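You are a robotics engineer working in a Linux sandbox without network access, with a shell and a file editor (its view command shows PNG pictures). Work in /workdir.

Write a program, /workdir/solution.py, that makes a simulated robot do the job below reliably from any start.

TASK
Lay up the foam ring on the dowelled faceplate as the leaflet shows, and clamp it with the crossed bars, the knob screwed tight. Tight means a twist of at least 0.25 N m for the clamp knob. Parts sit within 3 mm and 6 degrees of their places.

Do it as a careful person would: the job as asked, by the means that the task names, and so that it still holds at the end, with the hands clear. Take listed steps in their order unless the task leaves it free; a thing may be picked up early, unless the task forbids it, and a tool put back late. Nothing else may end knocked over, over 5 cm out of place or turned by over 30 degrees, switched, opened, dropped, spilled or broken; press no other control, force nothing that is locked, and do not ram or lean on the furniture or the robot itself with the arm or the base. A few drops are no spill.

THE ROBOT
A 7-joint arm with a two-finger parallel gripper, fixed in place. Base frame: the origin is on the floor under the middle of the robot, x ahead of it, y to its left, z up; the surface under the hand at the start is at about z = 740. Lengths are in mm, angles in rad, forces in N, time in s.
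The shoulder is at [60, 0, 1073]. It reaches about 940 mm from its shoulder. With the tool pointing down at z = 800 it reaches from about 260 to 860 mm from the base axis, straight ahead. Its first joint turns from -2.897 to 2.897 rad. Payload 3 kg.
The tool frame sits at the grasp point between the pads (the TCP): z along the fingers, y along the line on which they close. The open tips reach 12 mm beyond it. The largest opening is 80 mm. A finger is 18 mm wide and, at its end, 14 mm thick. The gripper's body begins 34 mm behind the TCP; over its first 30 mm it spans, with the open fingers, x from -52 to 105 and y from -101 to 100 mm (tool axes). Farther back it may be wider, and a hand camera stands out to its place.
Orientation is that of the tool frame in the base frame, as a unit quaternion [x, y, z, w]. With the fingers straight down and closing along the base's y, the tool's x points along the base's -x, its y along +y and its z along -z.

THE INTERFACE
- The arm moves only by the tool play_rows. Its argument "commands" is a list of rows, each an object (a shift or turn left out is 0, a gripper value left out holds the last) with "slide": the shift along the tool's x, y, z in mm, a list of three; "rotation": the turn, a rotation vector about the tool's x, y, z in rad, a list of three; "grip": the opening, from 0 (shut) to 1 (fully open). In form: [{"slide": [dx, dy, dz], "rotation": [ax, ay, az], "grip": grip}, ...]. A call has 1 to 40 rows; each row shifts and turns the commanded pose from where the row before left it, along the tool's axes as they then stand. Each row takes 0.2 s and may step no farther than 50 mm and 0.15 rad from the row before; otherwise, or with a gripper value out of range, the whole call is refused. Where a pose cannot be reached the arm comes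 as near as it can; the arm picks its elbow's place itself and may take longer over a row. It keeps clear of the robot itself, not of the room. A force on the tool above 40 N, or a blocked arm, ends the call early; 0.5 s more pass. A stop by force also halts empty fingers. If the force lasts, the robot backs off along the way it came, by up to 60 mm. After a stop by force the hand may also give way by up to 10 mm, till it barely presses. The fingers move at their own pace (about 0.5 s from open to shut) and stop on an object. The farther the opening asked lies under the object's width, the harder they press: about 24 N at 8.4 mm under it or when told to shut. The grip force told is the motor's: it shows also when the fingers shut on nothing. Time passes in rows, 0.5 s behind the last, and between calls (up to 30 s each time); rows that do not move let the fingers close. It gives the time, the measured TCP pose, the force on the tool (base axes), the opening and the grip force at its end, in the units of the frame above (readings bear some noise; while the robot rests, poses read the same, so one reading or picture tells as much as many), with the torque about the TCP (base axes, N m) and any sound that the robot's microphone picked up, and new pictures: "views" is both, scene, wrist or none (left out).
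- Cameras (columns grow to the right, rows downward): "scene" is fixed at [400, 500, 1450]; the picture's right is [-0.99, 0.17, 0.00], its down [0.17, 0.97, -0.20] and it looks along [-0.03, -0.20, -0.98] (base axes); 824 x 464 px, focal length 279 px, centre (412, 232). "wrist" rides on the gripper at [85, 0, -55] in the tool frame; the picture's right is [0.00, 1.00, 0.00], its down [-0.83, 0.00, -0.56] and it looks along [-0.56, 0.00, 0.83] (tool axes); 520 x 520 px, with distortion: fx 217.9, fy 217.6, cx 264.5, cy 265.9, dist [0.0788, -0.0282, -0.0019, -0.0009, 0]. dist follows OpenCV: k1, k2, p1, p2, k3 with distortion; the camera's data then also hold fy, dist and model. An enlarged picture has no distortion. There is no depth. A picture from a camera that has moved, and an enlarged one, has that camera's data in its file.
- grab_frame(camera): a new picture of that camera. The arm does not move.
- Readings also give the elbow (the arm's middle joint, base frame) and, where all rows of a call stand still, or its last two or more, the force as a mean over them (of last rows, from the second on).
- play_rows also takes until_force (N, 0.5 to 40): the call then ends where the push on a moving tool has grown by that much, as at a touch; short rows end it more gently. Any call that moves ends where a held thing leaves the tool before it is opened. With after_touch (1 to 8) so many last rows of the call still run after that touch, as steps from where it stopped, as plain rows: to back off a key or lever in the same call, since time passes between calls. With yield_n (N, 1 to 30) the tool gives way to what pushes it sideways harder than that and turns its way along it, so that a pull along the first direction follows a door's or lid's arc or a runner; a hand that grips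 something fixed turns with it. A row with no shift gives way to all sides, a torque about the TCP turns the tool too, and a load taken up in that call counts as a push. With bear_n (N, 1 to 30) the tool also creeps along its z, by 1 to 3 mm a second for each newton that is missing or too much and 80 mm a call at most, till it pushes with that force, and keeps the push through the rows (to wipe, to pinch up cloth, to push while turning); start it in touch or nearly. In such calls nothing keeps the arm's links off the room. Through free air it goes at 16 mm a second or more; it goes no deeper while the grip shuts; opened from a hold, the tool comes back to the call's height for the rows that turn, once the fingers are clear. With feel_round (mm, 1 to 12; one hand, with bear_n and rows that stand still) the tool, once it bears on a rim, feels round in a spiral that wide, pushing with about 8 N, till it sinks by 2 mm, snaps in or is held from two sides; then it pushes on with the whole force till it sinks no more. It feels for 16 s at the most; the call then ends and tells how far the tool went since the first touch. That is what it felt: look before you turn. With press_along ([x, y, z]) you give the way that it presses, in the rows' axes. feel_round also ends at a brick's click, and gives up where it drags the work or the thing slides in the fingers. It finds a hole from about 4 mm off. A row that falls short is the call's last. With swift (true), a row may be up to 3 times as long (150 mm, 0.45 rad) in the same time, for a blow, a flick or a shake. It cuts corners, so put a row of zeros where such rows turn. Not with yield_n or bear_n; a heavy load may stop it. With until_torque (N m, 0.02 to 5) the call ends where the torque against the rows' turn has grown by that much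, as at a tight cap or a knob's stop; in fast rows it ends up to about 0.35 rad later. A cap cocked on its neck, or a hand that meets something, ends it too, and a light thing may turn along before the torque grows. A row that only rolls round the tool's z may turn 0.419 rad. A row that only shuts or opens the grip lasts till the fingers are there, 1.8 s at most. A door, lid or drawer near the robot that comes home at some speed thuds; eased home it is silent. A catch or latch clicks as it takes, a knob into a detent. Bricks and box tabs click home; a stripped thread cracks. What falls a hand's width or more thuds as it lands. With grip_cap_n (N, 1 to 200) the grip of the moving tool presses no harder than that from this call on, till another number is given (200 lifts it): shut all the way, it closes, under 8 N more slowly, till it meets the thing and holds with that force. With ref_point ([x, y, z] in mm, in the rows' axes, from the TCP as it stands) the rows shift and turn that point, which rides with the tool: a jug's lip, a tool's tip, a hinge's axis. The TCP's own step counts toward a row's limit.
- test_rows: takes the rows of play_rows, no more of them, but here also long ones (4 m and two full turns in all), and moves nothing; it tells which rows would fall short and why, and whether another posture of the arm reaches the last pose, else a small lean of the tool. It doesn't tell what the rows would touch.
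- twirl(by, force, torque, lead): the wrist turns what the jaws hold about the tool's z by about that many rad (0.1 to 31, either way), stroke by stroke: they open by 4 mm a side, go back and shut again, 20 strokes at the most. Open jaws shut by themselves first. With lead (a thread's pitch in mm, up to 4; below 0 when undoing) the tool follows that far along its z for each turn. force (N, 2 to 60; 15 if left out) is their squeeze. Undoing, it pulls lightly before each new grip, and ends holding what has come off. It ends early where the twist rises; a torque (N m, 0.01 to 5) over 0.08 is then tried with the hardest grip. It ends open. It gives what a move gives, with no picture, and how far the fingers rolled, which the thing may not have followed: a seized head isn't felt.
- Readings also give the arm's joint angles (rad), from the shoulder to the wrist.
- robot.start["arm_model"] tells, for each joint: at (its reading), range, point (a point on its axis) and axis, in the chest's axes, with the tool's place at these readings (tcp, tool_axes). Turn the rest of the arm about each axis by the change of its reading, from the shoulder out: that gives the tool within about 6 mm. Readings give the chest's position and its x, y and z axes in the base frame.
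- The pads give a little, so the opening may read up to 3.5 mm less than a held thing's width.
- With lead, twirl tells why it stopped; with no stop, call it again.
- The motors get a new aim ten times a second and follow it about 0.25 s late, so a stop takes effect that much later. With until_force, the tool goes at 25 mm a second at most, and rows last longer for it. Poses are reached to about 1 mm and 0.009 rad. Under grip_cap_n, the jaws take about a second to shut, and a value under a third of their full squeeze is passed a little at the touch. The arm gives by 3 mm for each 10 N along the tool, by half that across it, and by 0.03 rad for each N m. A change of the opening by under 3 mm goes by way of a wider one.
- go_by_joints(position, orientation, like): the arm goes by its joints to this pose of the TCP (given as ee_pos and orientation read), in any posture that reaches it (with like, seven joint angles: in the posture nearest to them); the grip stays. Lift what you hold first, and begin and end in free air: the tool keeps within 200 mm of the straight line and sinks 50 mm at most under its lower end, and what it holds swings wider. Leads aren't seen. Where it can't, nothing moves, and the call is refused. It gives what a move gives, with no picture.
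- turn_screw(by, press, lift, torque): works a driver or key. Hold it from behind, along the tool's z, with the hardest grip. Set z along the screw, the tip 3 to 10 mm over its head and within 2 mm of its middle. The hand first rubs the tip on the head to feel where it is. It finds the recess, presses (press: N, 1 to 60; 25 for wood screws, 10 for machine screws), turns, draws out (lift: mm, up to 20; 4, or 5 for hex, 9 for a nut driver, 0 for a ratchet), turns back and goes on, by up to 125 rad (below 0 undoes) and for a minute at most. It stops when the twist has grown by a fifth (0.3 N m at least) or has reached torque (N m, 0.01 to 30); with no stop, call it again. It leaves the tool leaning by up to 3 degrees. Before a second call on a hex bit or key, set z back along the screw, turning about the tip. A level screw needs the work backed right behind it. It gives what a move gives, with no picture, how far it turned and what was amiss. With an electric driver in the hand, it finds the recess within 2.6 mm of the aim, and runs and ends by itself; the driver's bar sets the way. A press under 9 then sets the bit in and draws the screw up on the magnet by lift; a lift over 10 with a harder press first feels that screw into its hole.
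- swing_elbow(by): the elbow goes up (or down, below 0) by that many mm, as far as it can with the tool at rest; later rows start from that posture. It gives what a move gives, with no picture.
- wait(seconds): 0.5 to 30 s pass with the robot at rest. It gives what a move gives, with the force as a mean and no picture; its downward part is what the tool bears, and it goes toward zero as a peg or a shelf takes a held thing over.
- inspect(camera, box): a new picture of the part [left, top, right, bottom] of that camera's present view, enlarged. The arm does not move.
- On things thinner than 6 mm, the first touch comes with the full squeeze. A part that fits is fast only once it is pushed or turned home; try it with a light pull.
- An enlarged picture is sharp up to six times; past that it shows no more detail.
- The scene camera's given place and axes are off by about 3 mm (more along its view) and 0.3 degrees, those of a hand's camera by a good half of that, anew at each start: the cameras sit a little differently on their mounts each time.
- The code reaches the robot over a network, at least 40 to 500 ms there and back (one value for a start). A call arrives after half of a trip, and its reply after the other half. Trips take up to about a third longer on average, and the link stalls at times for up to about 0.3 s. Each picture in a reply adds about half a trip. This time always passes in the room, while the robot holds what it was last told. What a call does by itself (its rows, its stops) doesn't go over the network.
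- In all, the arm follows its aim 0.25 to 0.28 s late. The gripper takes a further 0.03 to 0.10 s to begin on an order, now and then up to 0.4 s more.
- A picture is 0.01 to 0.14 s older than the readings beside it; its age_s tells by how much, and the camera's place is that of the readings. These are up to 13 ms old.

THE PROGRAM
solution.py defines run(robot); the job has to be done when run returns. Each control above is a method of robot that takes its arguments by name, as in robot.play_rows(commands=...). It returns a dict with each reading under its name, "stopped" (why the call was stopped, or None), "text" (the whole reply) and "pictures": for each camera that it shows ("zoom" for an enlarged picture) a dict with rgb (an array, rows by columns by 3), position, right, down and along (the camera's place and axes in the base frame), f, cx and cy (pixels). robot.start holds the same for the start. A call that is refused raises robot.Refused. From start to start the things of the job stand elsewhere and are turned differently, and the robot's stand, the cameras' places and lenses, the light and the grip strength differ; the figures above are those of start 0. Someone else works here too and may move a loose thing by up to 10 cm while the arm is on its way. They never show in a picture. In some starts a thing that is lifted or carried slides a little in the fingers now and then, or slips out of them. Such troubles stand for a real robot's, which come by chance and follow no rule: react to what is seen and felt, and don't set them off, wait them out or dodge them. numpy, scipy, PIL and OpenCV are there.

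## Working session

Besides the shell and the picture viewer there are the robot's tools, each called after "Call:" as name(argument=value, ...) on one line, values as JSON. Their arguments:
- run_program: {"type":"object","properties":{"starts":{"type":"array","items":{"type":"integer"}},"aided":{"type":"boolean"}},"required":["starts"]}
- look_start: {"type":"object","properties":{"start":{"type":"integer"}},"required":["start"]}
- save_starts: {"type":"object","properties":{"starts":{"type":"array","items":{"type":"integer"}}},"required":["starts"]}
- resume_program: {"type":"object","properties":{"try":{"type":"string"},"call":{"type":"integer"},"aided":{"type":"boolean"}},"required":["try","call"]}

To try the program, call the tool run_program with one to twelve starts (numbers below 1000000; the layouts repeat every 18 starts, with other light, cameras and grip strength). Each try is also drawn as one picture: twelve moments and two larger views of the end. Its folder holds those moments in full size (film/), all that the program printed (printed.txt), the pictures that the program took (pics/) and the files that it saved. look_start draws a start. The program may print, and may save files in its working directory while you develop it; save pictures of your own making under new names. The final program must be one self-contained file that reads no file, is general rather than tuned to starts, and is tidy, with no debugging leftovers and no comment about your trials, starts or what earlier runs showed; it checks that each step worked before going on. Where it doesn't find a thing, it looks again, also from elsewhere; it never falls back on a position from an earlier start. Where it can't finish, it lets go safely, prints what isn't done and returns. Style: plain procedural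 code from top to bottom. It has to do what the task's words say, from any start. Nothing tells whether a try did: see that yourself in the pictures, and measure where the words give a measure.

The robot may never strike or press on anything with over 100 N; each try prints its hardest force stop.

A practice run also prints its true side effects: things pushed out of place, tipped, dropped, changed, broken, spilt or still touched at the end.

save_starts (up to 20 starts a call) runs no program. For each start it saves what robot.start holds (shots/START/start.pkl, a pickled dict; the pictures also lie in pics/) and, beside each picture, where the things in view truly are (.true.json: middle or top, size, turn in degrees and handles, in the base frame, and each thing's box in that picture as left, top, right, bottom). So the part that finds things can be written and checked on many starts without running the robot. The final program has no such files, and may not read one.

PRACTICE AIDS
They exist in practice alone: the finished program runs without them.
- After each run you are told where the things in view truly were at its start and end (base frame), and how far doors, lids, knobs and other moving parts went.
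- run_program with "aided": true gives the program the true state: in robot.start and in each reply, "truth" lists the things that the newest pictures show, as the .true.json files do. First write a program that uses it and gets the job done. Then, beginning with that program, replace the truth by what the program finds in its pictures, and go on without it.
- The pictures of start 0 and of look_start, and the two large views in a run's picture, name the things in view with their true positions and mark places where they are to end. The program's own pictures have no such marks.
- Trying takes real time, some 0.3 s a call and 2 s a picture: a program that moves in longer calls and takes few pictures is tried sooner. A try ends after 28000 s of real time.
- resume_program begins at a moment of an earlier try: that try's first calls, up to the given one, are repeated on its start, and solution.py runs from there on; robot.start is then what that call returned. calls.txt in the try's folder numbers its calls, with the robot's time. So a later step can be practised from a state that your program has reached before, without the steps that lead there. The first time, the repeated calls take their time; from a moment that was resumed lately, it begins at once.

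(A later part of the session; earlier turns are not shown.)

Call:
run_program(starts=[194,195,196,197,198,199,200,201,202,203,204,205])

```text
start 194: the program ran to its end; ended at 851 s after 456 calls; force stops 0; side effects: none; picture: runs/071_start194/film.png
truly, at the start (base frame, mm): green foam segment middle [332.0, 441.0, 752.0], turned 8.0 degrees; green foam segment middle [635.0, 586.0, 752.0], turned 14.0 degrees; green foam segment middle [372.0, -192.0, 752.0], turned 172.0 degrees; green foam segment middle [523.0, 77.0, 752.0], turned -179.0 degrees; cream foam segment middle [349.0, 541.0, 752.0], turned 2.0 degrees; cream foam segment middle [442.0, 790.0, 752.0], turned 11.0 degrees; cream foam segment middle [346.0, 71.0, 752.0], turned -167.0 degrees; cream foam segment middle [535.0, -10.0, 752.0], turned 179.0 degrees; pink foam segment middle [346.0, 625.0, 752.0], turned 4.0 degrees; pink foam segment middle [545.0, 476.0, 752.0], turned -9.0 degrees; pink foam segment middle [357.0, -31.0, 752.0], turned -172.0 degrees; pink foam segment middle [598.0, -104.0, 752.0], turned 169.0 degrees; centre prop middle [674.0, 1.0, 777.0], turned 117.0 degrees; plain clamp bar middle [474.0, 694.0, 750.0], turned -1.0 degrees; blue clamp bar middle [598.0, -241.0, 750.0], turned -148.0 degrees; thick washer middle [602.0, 201.0, 745.0], turned -126.0 degrees
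truly, at the end (base frame, mm): green foam segment middle [365.0, 206.0, 774.0], turned 135.0 degrees; green foam segment middle [366.0, 314.0, 774.0], turned 45.0 degrees; green foam segment middle [475.0, 314.0, 774.0], turned -45.0 degrees; green foam segment middle [475.0, 205.0, 774.0], turned -135.0 degrees; cream foam segment middle [420.0, 335.0, 799.0], turned 0.0 degrees; cream foam segment middle [420.0, 186.0, 799.0], turned -180.0 degrees; cream foam segment middle [495.0, 260.0, 799.0], turned -90.0 degrees; cream foam segment middle [345.0, 260.0, 799.0], turned 90.0 degrees; pink foam segment middle [368.0, 312.0, 824.0], turned 45.0 degrees; pink foam segment middle [368.0, 208.0, 824.0], turned 135.0 degrees; pink foam segment middle [472.0, 208.0, 824.0], turned -135.0 degrees; pink foam segment middle [471.0, 312.0, 824.0], turned -45.0 degrees; centre prop middle [421.0, 261.0, 799.0], turned -137.0 degrees; plain clamp bar middle [421.0, 260.0, 847.0], turned -90.0 degrees; blue clamp bar middle [420.0, 259.0, 847.0], turned 180.0 degrees; thick washer middle [421.0, 260.0, 862.0], turned -170.0 degrees
Slipped out of the fingers: prop
Slipped out of the fingers: green
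The ring is laid up and clamped tight.

start 195: the program ran to its end; ended at 878 s after 413 calls; force stops 0; side effects: none; picture: runs/071_start195/film.png
truly, at the start (base frame, mm): green foam segment middle [326.0, 438.0, 752.0], turned 3.0 degrees; green foam segment middle [544.0, 527.0, 752.0], turned -4.0 degrees; green foam segment middle [377.0, -173.0, 752.0], turned 85.0 degrees; green foam segment middle [536.0, 84.0, 752.0], turned -178.0 degrees; cream foam segment middle [356.0, 539.0, 752.0], turned 4.0 degrees; cream foam segment middle [597.0, 631.0, 752.0], turned -17.0 degrees; cream foam segment middle [359.0, 79.0, 752.0], turned 169.0 degrees; cream foam segment middle [537.0, -19.0, 752.0], turned 179.0 degrees; pink foam segment middle [333.0, 631.0, 752.0], turned 3.0 degrees; pink foam segment middle [520.0, 443.0, 752.0], turned 1.0 degrees; pink foam segment middle [325.0, -22.0, 752.0], turned 175.0 degrees; pink foam segment middle [591.0, -104.0, 752.0], turned -172.0 degrees; centre prop middle [586.0, 349.0, 777.0], turned -179.0 degrees; plain clamp bar middle [393.0, 702.0, 750.0], turned -179.0 degrees; blue clamp bar middle [485.0, -257.0, 750.0], turned 67.0 degrees; thick washer middle [616.0, 291.0, 745.0], turned -129.0 degrees
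truly, at the end (base frame, mm): green foam segment middle [365.0, 205.0, 774.0], turned 135.0 degrees; green foam segment middle [475.0, 315.0, 774.0], turned -45.0 degrees; green foam segment middle [365.0, 315.0, 774.0], turned 45.0 degrees; green foam segment middle [475.0, 206.0, 774.0], turned -135.0 degrees; cream foam segment middle [420.0, 335.0, 799.0], turned 0.0 degrees; cream foam segment middle [494.0, 260.0, 799.0], turned -90.0 degrees; cream foam segment middle [420.0, 185.0, 799.0], turned -180.0 degrees; cream foam segment middle [345.0, 260.0, 799.0], turned 90.0 degrees; pink foam segment middle [368.0, 311.0, 824.0], turned 45.0 degrees; pink foam segment middle [368.0, 208.0, 824.0], turned 135.0 degrees; pink foam segment middle [472.0, 208.0, 824.0], turned -135.0 degrees; pink foam segment middle [472.0, 312.0, 824.0], turned -45.0 degrees; centre prop middle [420.0, 260.0, 799.0], turned -87.0 degrees; plain clamp bar middle [420.0, 260.0, 847.0], turned 90.0 degrees; blue clamp bar middle [420.0, 259.0, 847.0], turned 0.0 degrees; thick washer middle [420.0, 259.0, 862.0], turned 95.0 degrees
The ring is laid up and clamped tight.

start 196: the program ran to its end; ended at 835 s after 429 calls; force stops 0; side effects: none; picture: runs/071_start196/film.png
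truly, at the start (base frame, mm): green foam segment middle [615.0, 150.0, 752.0], turned -47.0 degrees; green foam segment middle [814.0, 66.0, 752.0], turned -44.0 degrees; green foam segment middle [246.0, -245.0, 752.0], turned 134.0 degrees; green foam segment middle [505.0, -258.0, 752.0], turned 138.0 degrees; cream foam segment middle [693.0, 198.0, 752.0], turned -43.0 degrees; cream foam segment middle [886.0, 125.0, 752.0], turned -45.0 degrees; cream foam segment middle [385.0, -129.0, 752.0], turned 145.0 degrees; cream foam segment middle [426.0, -309.0, 752.0], turned 131.0 degrees; pink foam segment middle [746.0, 258.0, 752.0], turned -47.0 degrees; pink foam segment middle [778.0, -22.0, 752.0], turned -52.0 degrees; pink foam segment middle [313.0, -182.0, 752.0], turned 136.0 degrees; pink foam segment middle [397.0, -458.0, 752.0], turned 113.0 degrees; centre prop middle [724.0, -97.0, 777.0], turned -138.0 degrees; plain clamp bar middle [903.0, 243.0, 750.0], turned -64.0 degrees; blue clamp bar middle [162.0, -350.0, 750.0], turned -90.0 degrees; thick washer middle [636.0, -176.0, 745.0], turned 134.0 degrees
truly, at the end (base frame, mm): green foam segment middle [474.0, -42.0, 774.0], turned 90.0 degrees; green foam segment middle [551.0, 35.0, 774.0], turned 1.0 degrees; green foam segment middle [551.0, -119.0, 774.0], turned -180.0 degrees; green foam segment middle [628.0, -42.0, 774.0], turned -90.0 degrees; cream foam segment middle [604.0, -95.0, 799.0], turned -135.0 degrees; cream foam segment middle [499.0, 11.0, 799.0], turned 45.0 degrees; cream foam segment middle [604.0, 11.0, 799.0], turned -45.0 degrees; cream foam segment middle [498.0, -95.0, 799.0], turned 135.0 degrees; pink foam segment middle [625.0, -42.0, 824.0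], turned -90.0 degrees; pink foam segment middle [552.0, 30.0, 824.0], turned 0.0 degrees; pink foam segment middle [478.0, -43.0, 824.0], turned 90.0 degrees; pink foam segment middle [551.0, -115.0, 824.0], turned 180.0 degrees; centre prop middle [552.0, -42.0, 799.0], turned -94.0 degrees; plain clamp bar middle [552.0, -42.0, 847.0], turned -135.0 degrees; blue clamp bar middle [551.0, -42.0, 847.0], turned 135.0 degrees; thick washer middle [552.0, -42.0, 862.0], turned 45.0 degrees
The ring is laid up and clamped tight.

start 197: the program ran to its end; ended at 769 s after 412 calls; force stops 0; side effects: none; picture: runs/071_start197/film.png
truly, at the start (base frame, mm): green foam segment middle [251.0, 367.0, 752.0], turned 46.0 degrees; green foam segment middle [321.0, 578.0, 752.0], turned 43.0 degrees; green foam segment middle [691.0, 4.0, 752.0], turned -150.0 degrees; green foam segment middle [647.0, 251.0, 752.0], turned -136.0 degrees; cream foam segment middle [191.0, 445.0, 752.0], turned 47.0 degrees; cream foam segment middle [282.0, 725.0, 752.0], turned 152.0 degrees; cream foam segment middle [513.0, 134.0, 752.0], turned -141.0 degrees; cream foam segment middle [704.0, 188.0, 752.0], turned -134.0 degrees; pink foam segment middle [134.0, 509.0, 752.0], turned 49.0 degrees; pink foam segment middle [401.0, 507.0, 752.0], turned 44.0 degrees; pink foam segment middle [571.0, 65.0, 752.0], turned -134.0 degrees; pink foam segment middle [800.0, 144.0, 752.0], turned -148.0 degrees; centre prop middle [577.0, 454.0, 777.0], turned -36.0 degrees; plain clamp bar middle [63.0, 661.0, 750.0], turned -66.0 degrees; blue clamp bar middle [804.0, -30.0, 750.0], turned 38.0 degrees; thick washer middle [405.0, 676.0, 745.0],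 turned -148.0 degrees
truly, at the end (base frame, mm): green foam segment middle [431.0, 381.0, 774.0], turned 0.0 degrees; green foam segment middle [354.0, 304.0, 774.0], turned 90.0 degrees; green foam segment middle [431.0, 227.0, 774.0], turned -180.0 degrees; green foam segment middle [509.0, 304.0, 774.0], turned -90.0 degrees; cream foam segment middle [378.0, 357.0, 799.0], turned 45.0 degrees; cream foam segment middle [378.0, 251.0, 799.0], turned 135.0 degrees; cream foam segment middle [484.0, 357.0, 799.0], turned -45.0 degrees; cream foam segment middle [484.0, 251.0, 799.0], turned -135.0 degrees; pink foam segment middle [432.0, 377.0, 824.0], turned 0.0 degrees; pink foam segment middle [359.0, 304.0, 824.0], turned 90.0 degrees; pink foam segment middle [504.0, 304.0, 824.0], turned -90.0 degrees; pink foam segment middle [431.0, 230.0, 824.0], turned -180.0 degrees; centre prop middle [431.0, 303.0, 799.0], turned 54.0 degrees; plain clamp bar middle [432.0, 304.0, 847.0], turned -45.0 degrees; blue clamp bar middle [431.0, 303.0, 847.0], turned 45.0 degrees; thick washer middle [431.0, 305.0, 862.0], turned -59.0 degrees
The ring is laid up and clamped tight.

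start 198: the program ran to its end; ended at 942 s after 437 calls; force stops 0; side effects: none; picture: runs/071_start198/film.png
truly, at the start (base frame, mm): green foam segment middle [352.0, 443.0, 752.0], turned 0.0 degrees; green foam segment middle [553.0, 540.0, 752.0], turned -1.0 degrees; green foam segment middle [310.0, -194.0, 752.0], turned 85.0 degrees; green foam segment middle [538.0, 75.0, 752.0], turned -179.0 degrees; cream foam segment middle [350.0, 530.0, 752.0], turned 2.0 degrees; cream foam segment middle [559.0, 643.0, 752.0], turned -13.0 degrees; cream foam segment middle [361.0, 90.0, 752.0], turned 179.0 degrees; cream foam segment middle [535.0, -10.0, 752.0], turned 179.0 degrees; pink foam segment middle [367.0, 639.0, 752.0], turned -17.0 degrees; pink foam segment middle [530.0, 436.0, 752.0], turned 3.0 degrees; pink foam segment middle [369.0, -9.0, 752.0], turned 176.0 degrees; pink foam segment middle [449.0, -88.0, 752.0], turned 178.0 degrees; centre prop middle [673.0, 355.0, 777.0], turned -169.0 degrees; plain clamp bar middle [414.0, 787.0, 750.0], turned -176.0 degrees; blue clamp bar middle [573.0, -245.0, 750.0], turned -82.0 degrees; thick washer middle [584.0, 148.0, 745.0], turned -115.0 degrees
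truly, at the end (base frame, mm): green foam segment middle [365.0, 206.0, 774.0], turned 135.0 degrees; green foam segment middle [474.0, 205.0, 774.0], turned -135.0 degrees; green foam segment middle [475.0, 314.0, 774.0], turned -45.0 degrees; green foam segment middle [366.0, 315.0, 774.0], turned 45.0 degrees; cream foam segment middle [420.0, 185.0, 799.0], turned -180.0 degrees; cream foam segment middle [346.0, 260.0, 799.0], turned 90.0 degrees; cream foam segment middle [420.0, 335.0, 799.0], turned 0.0 degrees; cream foam segment middle [496.0, 260.0, 799.0], turned -90.0 degrees; pink foam segment middle [472.0, 312.0, 824.0], turned -45.0 degrees; pink foam segment middle [369.0, 312.0, 824.0], turned 45.0 degrees; pink foam segment middle [368.0, 208.0, 824.0], turned 135.0 degrees; pink foam segment middle [472.0, 208.0, 824.0], turned -135.0 degrees; centre prop middle [420.0, 260.0, 799.0], turned -81.0 degrees; plain clamp bar middle [420.0, 260.0, 847.0], turned 90.0 degrees; blue clamp bar middle [419.0, 260.0, 847.0], turned 180.0 degrees; thick washer middle [419.0, 260.0, 862.0], turned -161.0 degrees
The ring is laid up and clamped tight.

start 199: the program ran to its end; ended at 1076 s after 498 calls; force stops 0; side effects: none; picture: runs/071_start199/film.png
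truly, at the start (base frame, mm): green foam segment middle [172.0, 521.0, 752.0], turned 57.0 degrees; green foam segment middle [265.0, 745.0, 752.0], turned 41.0 degrees; green foam segment middle [573.0, 154.0, 752.0], turned -138.0 degrees; green foam segment middle [581.0, 401.0, 752.0], turned -136.0 degrees; cream foam segment middle [120.0, 608.0, 752.0], turned 44.0 degrees; cream foam segment middle [148.0, 790.0, 752.0], turned -112.0 degrees; cream foam segment middle [445.0, 279.0, 752.0], turned -144.0 degrees; cream foam segment middle [684.0, 342.0, 752.0], turned 74.0 degrees; pink foam segment middle [27.0, 639.0, 752.0], turned 50.0 degrees; pink foam segment middle [323.0, 658.0, 752.0], turned 48.0 degrees; pink foam segment middle [495.0, 198.0, 752.0], turned -135.0 degrees; pink foam segment middle [797.0, 113.0, 752.0], turned 43.0 degrees; centre prop middle [494.0, 632.0, 777.0], turned 64.0 degrees; plain clamp bar middle [-75.0, 762.0, 750.0], turned -71.0 degrees; blue clamp bar middle [682.0, 152.0, 750.0], turned 45.0 degrees; thick washer middle [449.0, 581.0, 745.0], turned -96.0 degrees
truly, at the end (base frame, mm): green foam segment middle [284.0, 446.0, 774.0], turned 90.0 degrees; green foam segment middle [361.0, 523.0, 774.0], turned 0.0 degrees; green foam segment middle [438.0, 445.0, 774.0], turned -90.0 degrees; green foam segment middle [360.0, 369.0, 774.0], turned -180.0 degrees; cream foam segment middle [414.0, 392.0, 799.0], turned -135.0 degrees; cream foam segment middle [308.0, 498.0, 799.0], turned 45.0 degrees; cream foam segment middle [307.0, 392.0, 799.0], turned 135.0 degrees; cream foam segment middle [414.0, 499.0, 799.0], turned -45.0 degrees; pink foam segment middle [360.0, 519.0, 824.0], turned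 0.0 degrees; pink foam segment middle [360.0, 373.0, 824.0], turned 180.0 degrees; pink foam segment middle [433.0, 445.0, 824.0], turned -90.0 degrees; pink foam segment middle [287.0, 445.0, 824.0], turned 90.0 degrees; centre prop middle [360.0, 446.0, 799.0], turned -91.0 degrees; plain clamp bar middle [360.0, 446.0, 847.0], turned -45.0 degrees; blue clamp bar middle [360.0, 444.0, 847.0], turned 45.0 degrees; thick washer middle [360.0, 446.0, 862.0], turned 128.0 degrees
Slipped out of the fingers: prop
The ring is laid up and clamped tight.

start 200: the program ran to its end; ended at 876 s after 436 calls; force stops 0; side effects: none; picture: runs/071_start200/film.png
truly, at the start (base frame, mm): green foam segment middle [598.0, 43.0, 752.0], turned -47.0 degrees; green foam segment middle [800.0, -58.0, 752.0], turned -46.0 degrees; green foam segment middle [235.0, -383.0, 752.0], turned 134.0 degrees; green foam segment middle [454.0, -353.0, 752.0], turned 134.0 degrees; cream foam segment middle [655.0, 124.0, 752.0], turned -44.0 degrees; cream foam segment middle [846.0, 30.0, 752.0], turned 140.0 degrees; cream foam segment middle [340.0, -221.0, 752.0], turned 132.0 degrees; cream foam segment middle [397.0, -418.0, 752.0], turned 135.0 degrees; pink foam segment middle [884.0, 257.0, 752.0], turned 140.0 degrees; pink foam segment middle [729.0, -125.0, 752.0], turned -47.0 degrees; pink foam segment middle [277.0, -288.0, 752.0], turned 136.0 degrees; pink foam segment middle [341.0, -620.0, 752.0], turned 19.0 degrees; centre prop middle [671.0, -286.0, 777.0], turned -141.0 degrees; plain clamp bar middle [842.0, 139.0, 750.0], turned -44.0 degrees; blue clamp bar middle [111.0, -474.0, 750.0], turned 95.0 degrees; thick washer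 middle [486.0, -531.0, 745.0], turned 17.0 degrees
truly, at the end (base frame, mm): green foam segment middle [517.0, -226.0, 774.0], turned -180.0 degrees; green foam segment middle [440.0, -149.0, 774.0], turned 90.0 degrees; green foam segment middle [593.0, -148.0, 774.0], turned -90.0 degrees; green foam segment middle [516.0, -70.0, 774.0], turned 0.0 degrees; cream foam segment middle [569.0, -95.0, 799.0], turned -45.0 degrees; cream foam segment middle [463.0, -96.0, 799.0], turned 45.0 degrees; cream foam segment middle [569.0, -201.0, 799.0], turned -134.0 degrees; cream foam segment middle [464.0, -202.0, 799.0], turned 135.0 degrees; pink foam segment middle [589.0, -148.0, 824.0], turned -90.0 degrees; pink foam segment middle [516.0, -75.0, 824.0], turned 0.0 degrees; pink foam segment middle [516.0, -222.0, 824.0], turned -180.0 degrees; pink foam segment middle [443.0, -148.0, 824.0], turned 90.0 degrees; centre prop middle [516.0, -148.0, 799.0], turned -95.0 degrees; plain clamp bar middle [516.0, -149.0, 847.0], turned -135.0 degrees; blue clamp bar middle [516.0, -149.0, 847.0], turned -45.0 degrees; thick washer middle [516.0, -148.0, 862.0], turned 62.0 degrees
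The ring is laid up and clamped tight.

start 201: the program ran to its end; ended at 834 s after 425 calls; force stops 0; side effects: none; picture: runs/071_start201/film.png
truly, at the start (base frame, mm): green foam segment middle [295.0, 503.0, 752.0], turned -2.0 degrees; green foam segment middle [480.0, 577.0, 752.0], turned 1.0 degrees; green foam segment middle [393.0, -212.0, 752.0], turned 155.0 degrees; green foam segment middle [519.0, 126.0, 752.0], turned 178.0 degrees; cream foam segment middle [292.0, 618.0, 752.0], turned -19.0 degrees; cream foam segment middle [485.0, 662.0, 752.0], turned -2.0 degrees; cream foam segment middle [315.0, 136.0, 752.0], turned -174.0 degrees; cream foam segment middle [525.0, 35.0, 752.0], turned 0.0 degrees; pink foam segment middle [343.0, 819.0, 752.0], turned 2.0 degrees; pink foam segment middle [496.0, 487.0, 752.0], turned -5.0 degrees; pink foam segment middle [308.0, 17.0, 752.0], turned 158.0 degrees; pink foam segment middle [537.0, -50.0, 752.0], turned -174.0 degrees; centre prop middle [605.0, 492.0, 777.0], turned -3.0 degrees; plain clamp bar middle [473.0, 727.0, 750.0], turned -1.0 degrees; blue clamp bar middle [336.0, -113.0, 750.0], turned 0.0 degrees; thick washer middle [575.0, 381.0, 745.0], turned -171.0 degrees
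truly, at the end (base frame, mm): green foam segment middle [316.0, 365.0, 774.0], turned 45.0 degrees; green foam segment middle [316.0, 255.0, 774.0], turned 135.0 degrees; green foam segment middle [425.0, 256.0, 774.0], turned -135.0 degrees; green foam segment middle [424.0, 365.0, 774.0], turned -44.0 degrees; cream foam segment middle [370.0, 234.0, 799.0], turned 180.0 degrees; cream foam segment middle [295.0, 311.0, 799.0], turned 90.0 degrees; cream foam segment middle [370.0, 385.0, 799.0], turned 0.0 degrees; cream foam segment middle [445.0, 310.0, 799.0], turned -90.0 degrees; pink foam segment middle [318.0, 362.0, 824.0], turned 45.0 degrees; pink foam segment middle [318.0, 258.0, 824.0], turned 135.0 degrees; pink foam segment middle [422.0, 258.0, 824.0], turned -135.0 degrees; pink foam segment middle [422.0, 362.0, 824.0], turned -45.0 degrees; centre prop middle [369.0, 310.0, 799.0], turned 87.0 degrees; plain clamp bar middle [370.0, 310.0, 847.0], turned -90.0 degrees; blue clamp bar middle [370.0, 309.0, 847.0], turned 0.0 degrees; thick washer middle [370.0, 309.0, 862.0], turned -126.0 degrees
Slipped out of the fingers: green
The ring is laid up and clamped tight.

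start 202: the program ran to its end; ended at 920 s after 443 calls; force stops 0; side effects: none; picture: runs/071_start202/film.png
truly, at the start (base frame, mm): green foam segment middle [399.0, 451.0, 752.0], turned -3.0 degrees; green foam segment middle [650.0, 545.0, 752.0], turned 13.0 degrees; green foam segment middle [400.0, -94.0, 752.0], turned -179.0 degrees; green foam segment middle [590.0, 42.0, 752.0], turned 178.0 degrees; cream foam segment middle [417.0, 538.0, 752.0], turned 0.0 degrees; cream foam segment middle [656.0, 651.0, 752.0], turned -4.0 degrees; cream foam segment middle [392.0, 83.0, 752.0], turned 178.0 degrees; cream foam segment middle [589.0, -41.0, 752.0], turned 178.0 degrees; pink foam segment middle [455.0, 636.0, 752.0], turned 5.0 degrees; pink foam segment middle [585.0, 433.0, 752.0], turned 3.0 degrees; pink foam segment middle [415.0, -13.0, 752.0], turned -177.0 degrees; pink foam segment middle [595.0, -172.0, 752.0], turned -95.0 degrees; centre prop middle [661.0, 237.0, 777.0], turned -92.0 degrees; plain clamp bar middle [421.0, 726.0, 750.0], turned -166.0 degrees; blue clamp bar middle [425.0, -240.0, 750.0], turned 75.0 degrees; thick washer middle [712.0, 93.0, 745.0], turned -18.0 degrees
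truly, at the end (base frame, mm): green foam segment middle [415.0, 206.0, 774.0], turned 135.0 degrees; green foam segment middle [416.0, 315.0, 774.0], turned 45.0 degrees; green foam segment middle [525.0, 206.0, 774.0], turned -135.0 degrees; green foam segment middle [525.0, 315.0, 774.0], turned -45.0 degrees; cream foam segment middle [470.0, 185.0, 799.0], turned -180.0 degrees; cream foam segment middle [544.0, 260.0, 799.0], turned -90.0 degrees; cream foam segment middle [395.0, 261.0, 799.0], turned 90.0 degrees; cream foam segment middle [470.0, 336.0, 799.0], turned 0.0 degrees; pink foam segment middle [418.0, 312.0, 824.0], turned 45.0 degrees; pink foam segment middle [418.0, 208.0, 824.0], turned 135.0 degrees; pink foam segment middle [522.0, 208.0, 824.0], turned -135.0 degrees; pink foam segment middle [522.0, 312.0, 824.0], turned -45.0 degrees; centre prop middle [470.0, 260.0, 799.0], turned -47.0 degrees; plain clamp bar middle [470.0, 259.0, 847.0], turned 90.0 degrees; blue clamp bar middle [470.0, 260.0, 847.0], turned 0.0 degrees; thick washer middle [470.0, 260.0, 862.0], turned 73.0 degrees
The ring is laid up and clamped tight.

start 203: the program ran to its end; ended at 929 s after 399 calls; force stops 0; side effects: none; picture: runs/071_start203/film.png
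truly, at the start (base frame, mm): green foam segment middle [413.0, 376.0, 752.0], turned 0.0 degrees; green foam segment middle [594.0, 497.0, 752.0], turned 0.0 degrees; green foam segment middle [479.0, -168.0, 752.0], turned 15.0 degrees; green foam segment middle [591.0, 24.0, 752.0], turned 180.0 degrees; cream foam segment middle [402.0, 491.0, 752.0], turned -174.0 degrees; cream foam segment middle [653.0, 588.0, 752.0], turned 6.0 degrees; cream foam segment middle [395.0, 29.0, 752.0], turned 179.0 degrees; cream foam segment middle [588.0, -65.0, 752.0], turned 177.0 degrees; pink foam segment middle [460.0, 727.0, 752.0], turned -161.0 degrees; pink foam segment middle [582.0, 401.0, 752.0], turned -3.0 degrees; pink foam segment middle [415.0, -59.0, 752.0], turned 175.0 degrees; pink foam segment middle [755.0, -73.0, 752.0], turned 17.0 degrees; centre prop middle [703.0, 213.0, 777.0], turned 162.0 degrees; plain clamp bar middle [419.0, 633.0, 750.0], turned 4.0 degrees; blue clamp bar middle [528.0, -285.0, 750.0], turned 163.0 degrees; thick washer middle [711.0, 105.0, 745.0], turned -112.0 degrees
truly, at the end (base frame, mm): green foam segment middle [524.0, 155.0, 774.0], turned -135.0 degrees; green foam segment middle [524.0, 264.0, 774.0], turned -45.0 degrees; green foam segment middle [415.0, 264.0, 774.0], turned 45.0 degrees; green foam segment middle [416.0, 156.0, 774.0], turned 135.0 degrees; cream foam segment middle [470.0, 285.0, 799.0], turned 0.0 degrees; cream foam segment middle [395.0, 210.0, 799.0], turned 90.0 degrees; cream foam segment middle [546.0, 210.0, 799.0], turned -90.0 degrees; cream foam segment middle [470.0, 135.0, 799.0], turned 180.0 degrees; pink foam segment middle [418.0, 262.0, 824.0], turned 45.0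 degrees; pink foam segment middle [521.0, 262.0, 824.0], turned -45.0 degrees; pink foam segment middle [521.0, 158.0, 824.0], turned -135.0 degrees; pink foam segment middle [418.0, 158.0, 824.0], turned 135.0 degrees; centre prop middle [469.0, 210.0, 799.0], turned -107.0 degrees; plain clamp bar middle [470.0, 210.0, 847.0], turned 90.0 degrees; blue clamp bar middle [470.0, 210.0, 847.0], turned 180.0 degrees; thick washer middle [470.0, 210.0, 862.0], turned -21.0 degrees
The ring is laid up and clamped tight.

start 204: the program ran to its end; ended at 777 s after 407 calls; force stops 0; side effects: none; picture: runs/071_start204/film.png
truly, at the start (base frame, mm): green foam segment middle [525.0, 28.0, 752.0], turned -54.0 degrees; green foam segment middle [889.0, 153.0, 752.0], turned 162.0 degrees; green foam segment middle [200.0, -440.0, 752.0], turned -41.0 degrees; green foam segment middle [409.0, -384.0, 752.0], turned 133.0 degrees; cream foam segment middle [587.0, 92.0, 752.0], turned -43.0 degrees; cream foam segment middle [693.0, -22.0, 752.0], turned -138.0 degrees; cream foam segment middle [248.0, -217.0, 752.0], turned 150.0 degrees; cream foam segment middle [322.0, -424.0, 752.0], turned 143.0 degrees; pink foam segment middle [647.0, 149.0, 752.0], turned -45.0 degrees; pink foam segment middle [730.0, -131.0, 752.0], turned -150.0 degrees; pink foam segment middle [95.0, -304.0, 752.0], turned 41.0 degrees; pink foam segment middle [422.0, -581.0, 752.0], turned 54.0 degrees; centre prop middle [542.0, -306.0, 777.0], turned 137.0 degrees; plain clamp bar middle [771.0, 131.0, 750.0], turned -43.0 degrees; blue clamp bar middle [74.0, -511.0, 750.0], turned 169.0 degrees; thick washer middle [619.0, -242.0, 745.0], turned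 -20.0 degrees
truly, at the end (base frame, mm): green foam segment middle [369.0, -148.0, 774.0], turned 90.0 degrees; green foam segment middle [446.0, -71.0, 774.0], turned 0.0 degrees; green foam segment middle [445.0, -226.0, 774.0], turned 180.0 degrees; green foam segment middle [523.0, -148.0, 774.0], turned -90.0 degrees; cream foam segment middle [393.0, -96.0, 799.0], turned 45.0 degrees; cream foam segment middle [392.0, -201.0, 799.0], turned 135.0 degrees; cream foam segment middle [499.0, -201.0, 799.0], turned -135.0 degrees; cream foam segment middle [499.0, -95.0, 799.0], turned -46.0 degrees; pink foam segment middle [372.0, -149.0, 824.0], turned 90.0 degrees; pink foam segment middle [445.0, -222.0, 824.0], turned -180.0 degrees; pink foam segment middle [446.0, -75.0, 824.0], turned 0.0 degrees; pink foam segment middle [519.0, -148.0, 824.0], turned -90.0 degrees; centre prop middle [445.0, -148.0, 799.0], turned -179.0 degrees; plain clamp bar middle [445.0, -148.0, 847.0], turned -135.0 degrees; blue clamp bar middle [445.0, -148.0, 847.0], turned 135.0 degrees; thick washer middle [446.0, -148.0, 862.0], turned -20.0 degrees
The ring is laid up and clamped tight.

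start 205: the program ran to its end; ended at 1310 s after 563 calls; force stops 0; side effects: none; picture: runs/071_start205/film.png
truly, at the start (base frame, mm): green foam segment middle [326.0, 443.0, 752.0], turned 3.0 degrees; green foam segment middle [592.0, 545.0, 752.0], turned -16.0 degrees; green foam segment middle [363.0, -106.0, 752.0], turned 174.0 degrees; green foam segment middle [536.0, 78.0, 752.0], turned 173.0 degrees; cream foam segment middle [343.0, 530.0, 752.0], turned -1.0 degrees; cream foam segment middle [533.0, 694.0, 752.0], turned -10.0 degrees; cream foam segment middle [329.0, 77.0, 752.0], turned 180.0 degrees; cream foam segment middle [553.0, -12.0, 752.0], turned -177.0 degrees; pink foam segment middle [335.0, 643.0, 752.0], turned -30.0 degrees; pink foam segment middle [519.0, 440.0, 752.0], turned -7.0 degrees; pink foam segment middle [310.0, -9.0, 752.0], turned 2.0 degrees; pink foam segment middle [560.0, -134.0, 752.0], turned -160.0 degrees; centre prop middle [578.0, 233.0, 777.0], turned 5.0 degrees; plain clamp bar middle [360.0, 793.0, 750.0], turned -174.0 degrees; blue clamp bar middle [400.0, -248.0, 750.0], turned -10.0 degrees; thick washer middle [575.0, 299.0, 745.0], turned 86.0 degrees
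truly, at the end (base frame, mm): green foam segment middle [366.0, 205.0, 774.0], turned 135.0 degrees; green foam segment middle [365.0, 314.0, 774.0], turned 45.0 degrees; green foam segment middle [475.0, 315.0, 774.0], turned -45.0 degrees; green foam segment middle [475.0, 205.0, 774.0], turned -135.0 degrees; cream foam segment middle [345.0, 259.0, 799.0], turned 89.0 degrees; cream foam segment middle [420.0, 335.0, 799.0], turned -1.0 degrees; cream foam segment middle [495.0, 259.0, 799.0], turned -90.0 degrees; cream foam segment middle [420.0, 184.0, 799.0], turned -180.0 degrees; pink foam segment middle [472.0, 312.0, 824.0], turned -45.0 degrees; pink foam segment middle [368.0, 312.0, 824.0], turned 45.0 degrees; pink foam segment middle [368.0, 208.0, 824.0], turned 135.0 degrees; pink foam segment middle [472.0, 208.0, 824.0], turned -135.0 degrees; centre prop middle [420.0, 261.0, 799.0], turned 51.0 degrees; plain clamp bar middle [420.0, 260.0, 847.0], turned 90.0 degrees; blue clamp bar middle [420.0, 261.0, 847.0], turned 0.0 degrees; thick washer middle [420.0, 260.0, 862.0], turned -48.0 degrees
The ring is laid up and clamped tight.
```

```bash
cd /workdir && python3 - <<'E'
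import glob,cv2,numpy as np
ims=[]
for d in sorted(glob.glob('runs/071_*')):
    f=sorted(glob.glob(d+'/pics/*_zoom.png'))[-1]
    im=cv2.imread(f); h,w=im.shape[:2]
    im=im[int(.12*h):int(.72*h),int(.2*w):int(.8*w)]
    im=cv2.resize(im,(380,380),interpolation=cv2.INTER_AREA)
    im=np.clip(255*(im/255.)**0.7,0,255).astype(np.uint8)
    cv2.putText(im,d[-3:],(5,20),0,0.7,(0,255,255),2); ims.append(im)
cv2.imwrite('pics/end071.png',np.vstack([np.hstack(ims[i:i+4]) for i in range(0,12,4)]))
E
for d in runs/071_*; do awk -v n=$d '{d=$2-p; p=$2; if($4=="twirl") s=s sprintf(" %.0f",d)} END{print n, s}' $d/calls.txt; done; cmp solution.py final_v5.py && cmp solution.py runs/071_start205/solution.py && echo "solution.py is the tested file"; grep -n "#" solution.py | grep -v -- "-----" | cut -c1-170
```

```text
runs/071_start194  67 66 38
runs/071_start195  69 70 38
runs/071_start196  70 67 40
runs/071_start197  69 68 39
runs/071_start198  66 66 38
runs/071_start199  71 68 40
runs/071_start200  67 66 38
runs/071_start201  67 64 36
runs/071_start202  67 64 46
runs/071_start203  66 66 38
runs/071_start204  61 72 53
runs/071_start205  66 65 46
solution.py is the tested file
22:SEGMENTS = {'green': (109.0, 30.0), 'cream': (105.0, 15.0), 'pink': (101.0, 30.0)}    # outer radius, holes' degrees
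23:ROUNDS = {'prop': 17.0, 'washer': 16.0, 'knob': 22.0}                                 # outer radius
37:STEADY = dict(prop=0.22, washer=0.6, knob=0.3)      # tilt from which a part rocks upright by itself
40:NUDGES = (1.0, 2.0, 1.0, 3.0, 4.5)                  # how far a part that sticks is tried to each side, try by try
41:# Freeing a segment: how far toward the joint a neighbour is hooked (None: dragged), and how far aside it is drawn.
45:# Hue (degrees) and range of saturation in the plane of log(R/G), log(B/G), against the grey of the table.
48:# How far to each side of an expected edge the picture is searched, round by round of a fit.
53:WRIST_NEAR, WRIST_FAR = 222.0, 709.0        # usable distances from the shoulder to the wrist
54:STRETCH = 7.0                               # how much farther the straight arm still gets
55:YAW_RANGE = (-1.75, 3.3)                    # usable yaw of the tool against the arm's direction
56:PLAIN_POSTURE = (-0.2, 0.0, 2.2, 0.0, 1.1, 0.0)     # all joints but the first
59:# Where the hand looks at the plate from: the wrist's turn, its pitch, the distance and how far aside.
65:job = {}    # what is known of the arm, the table and the parts
288:# Boxes round the hand, in the tool's frame: body, its swell, the box at its back, camera, bracket, wrist.
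```

View /workdir/pics/end071.png

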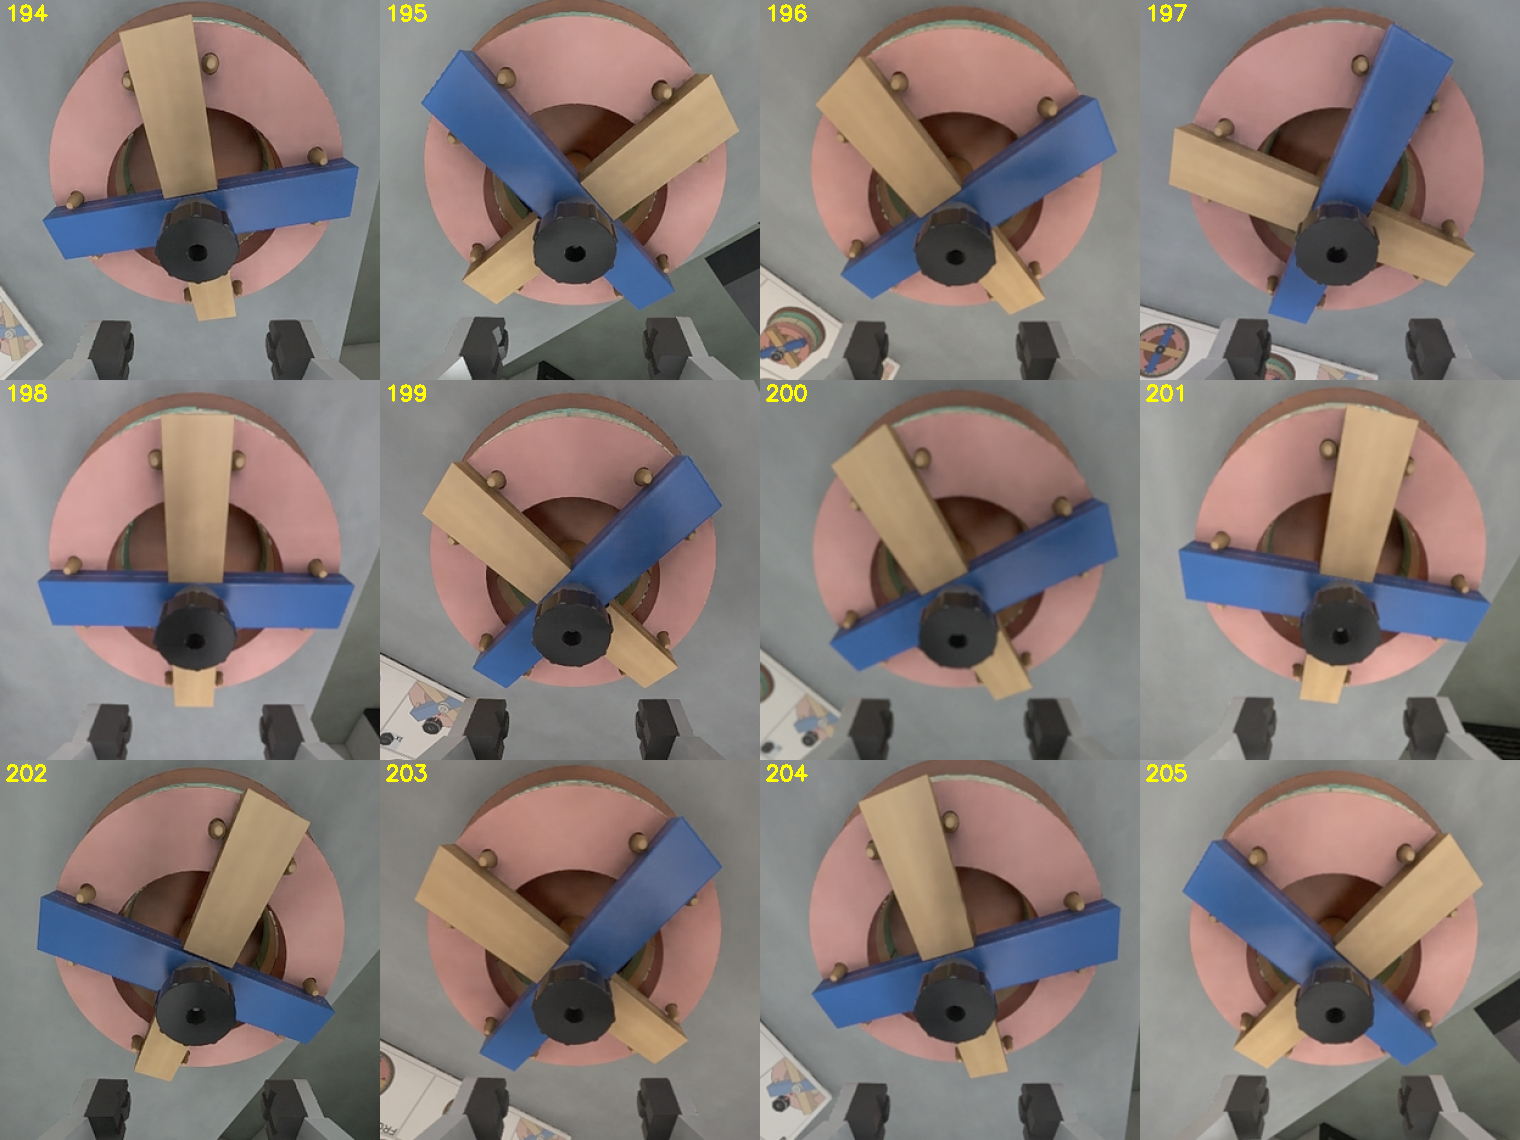

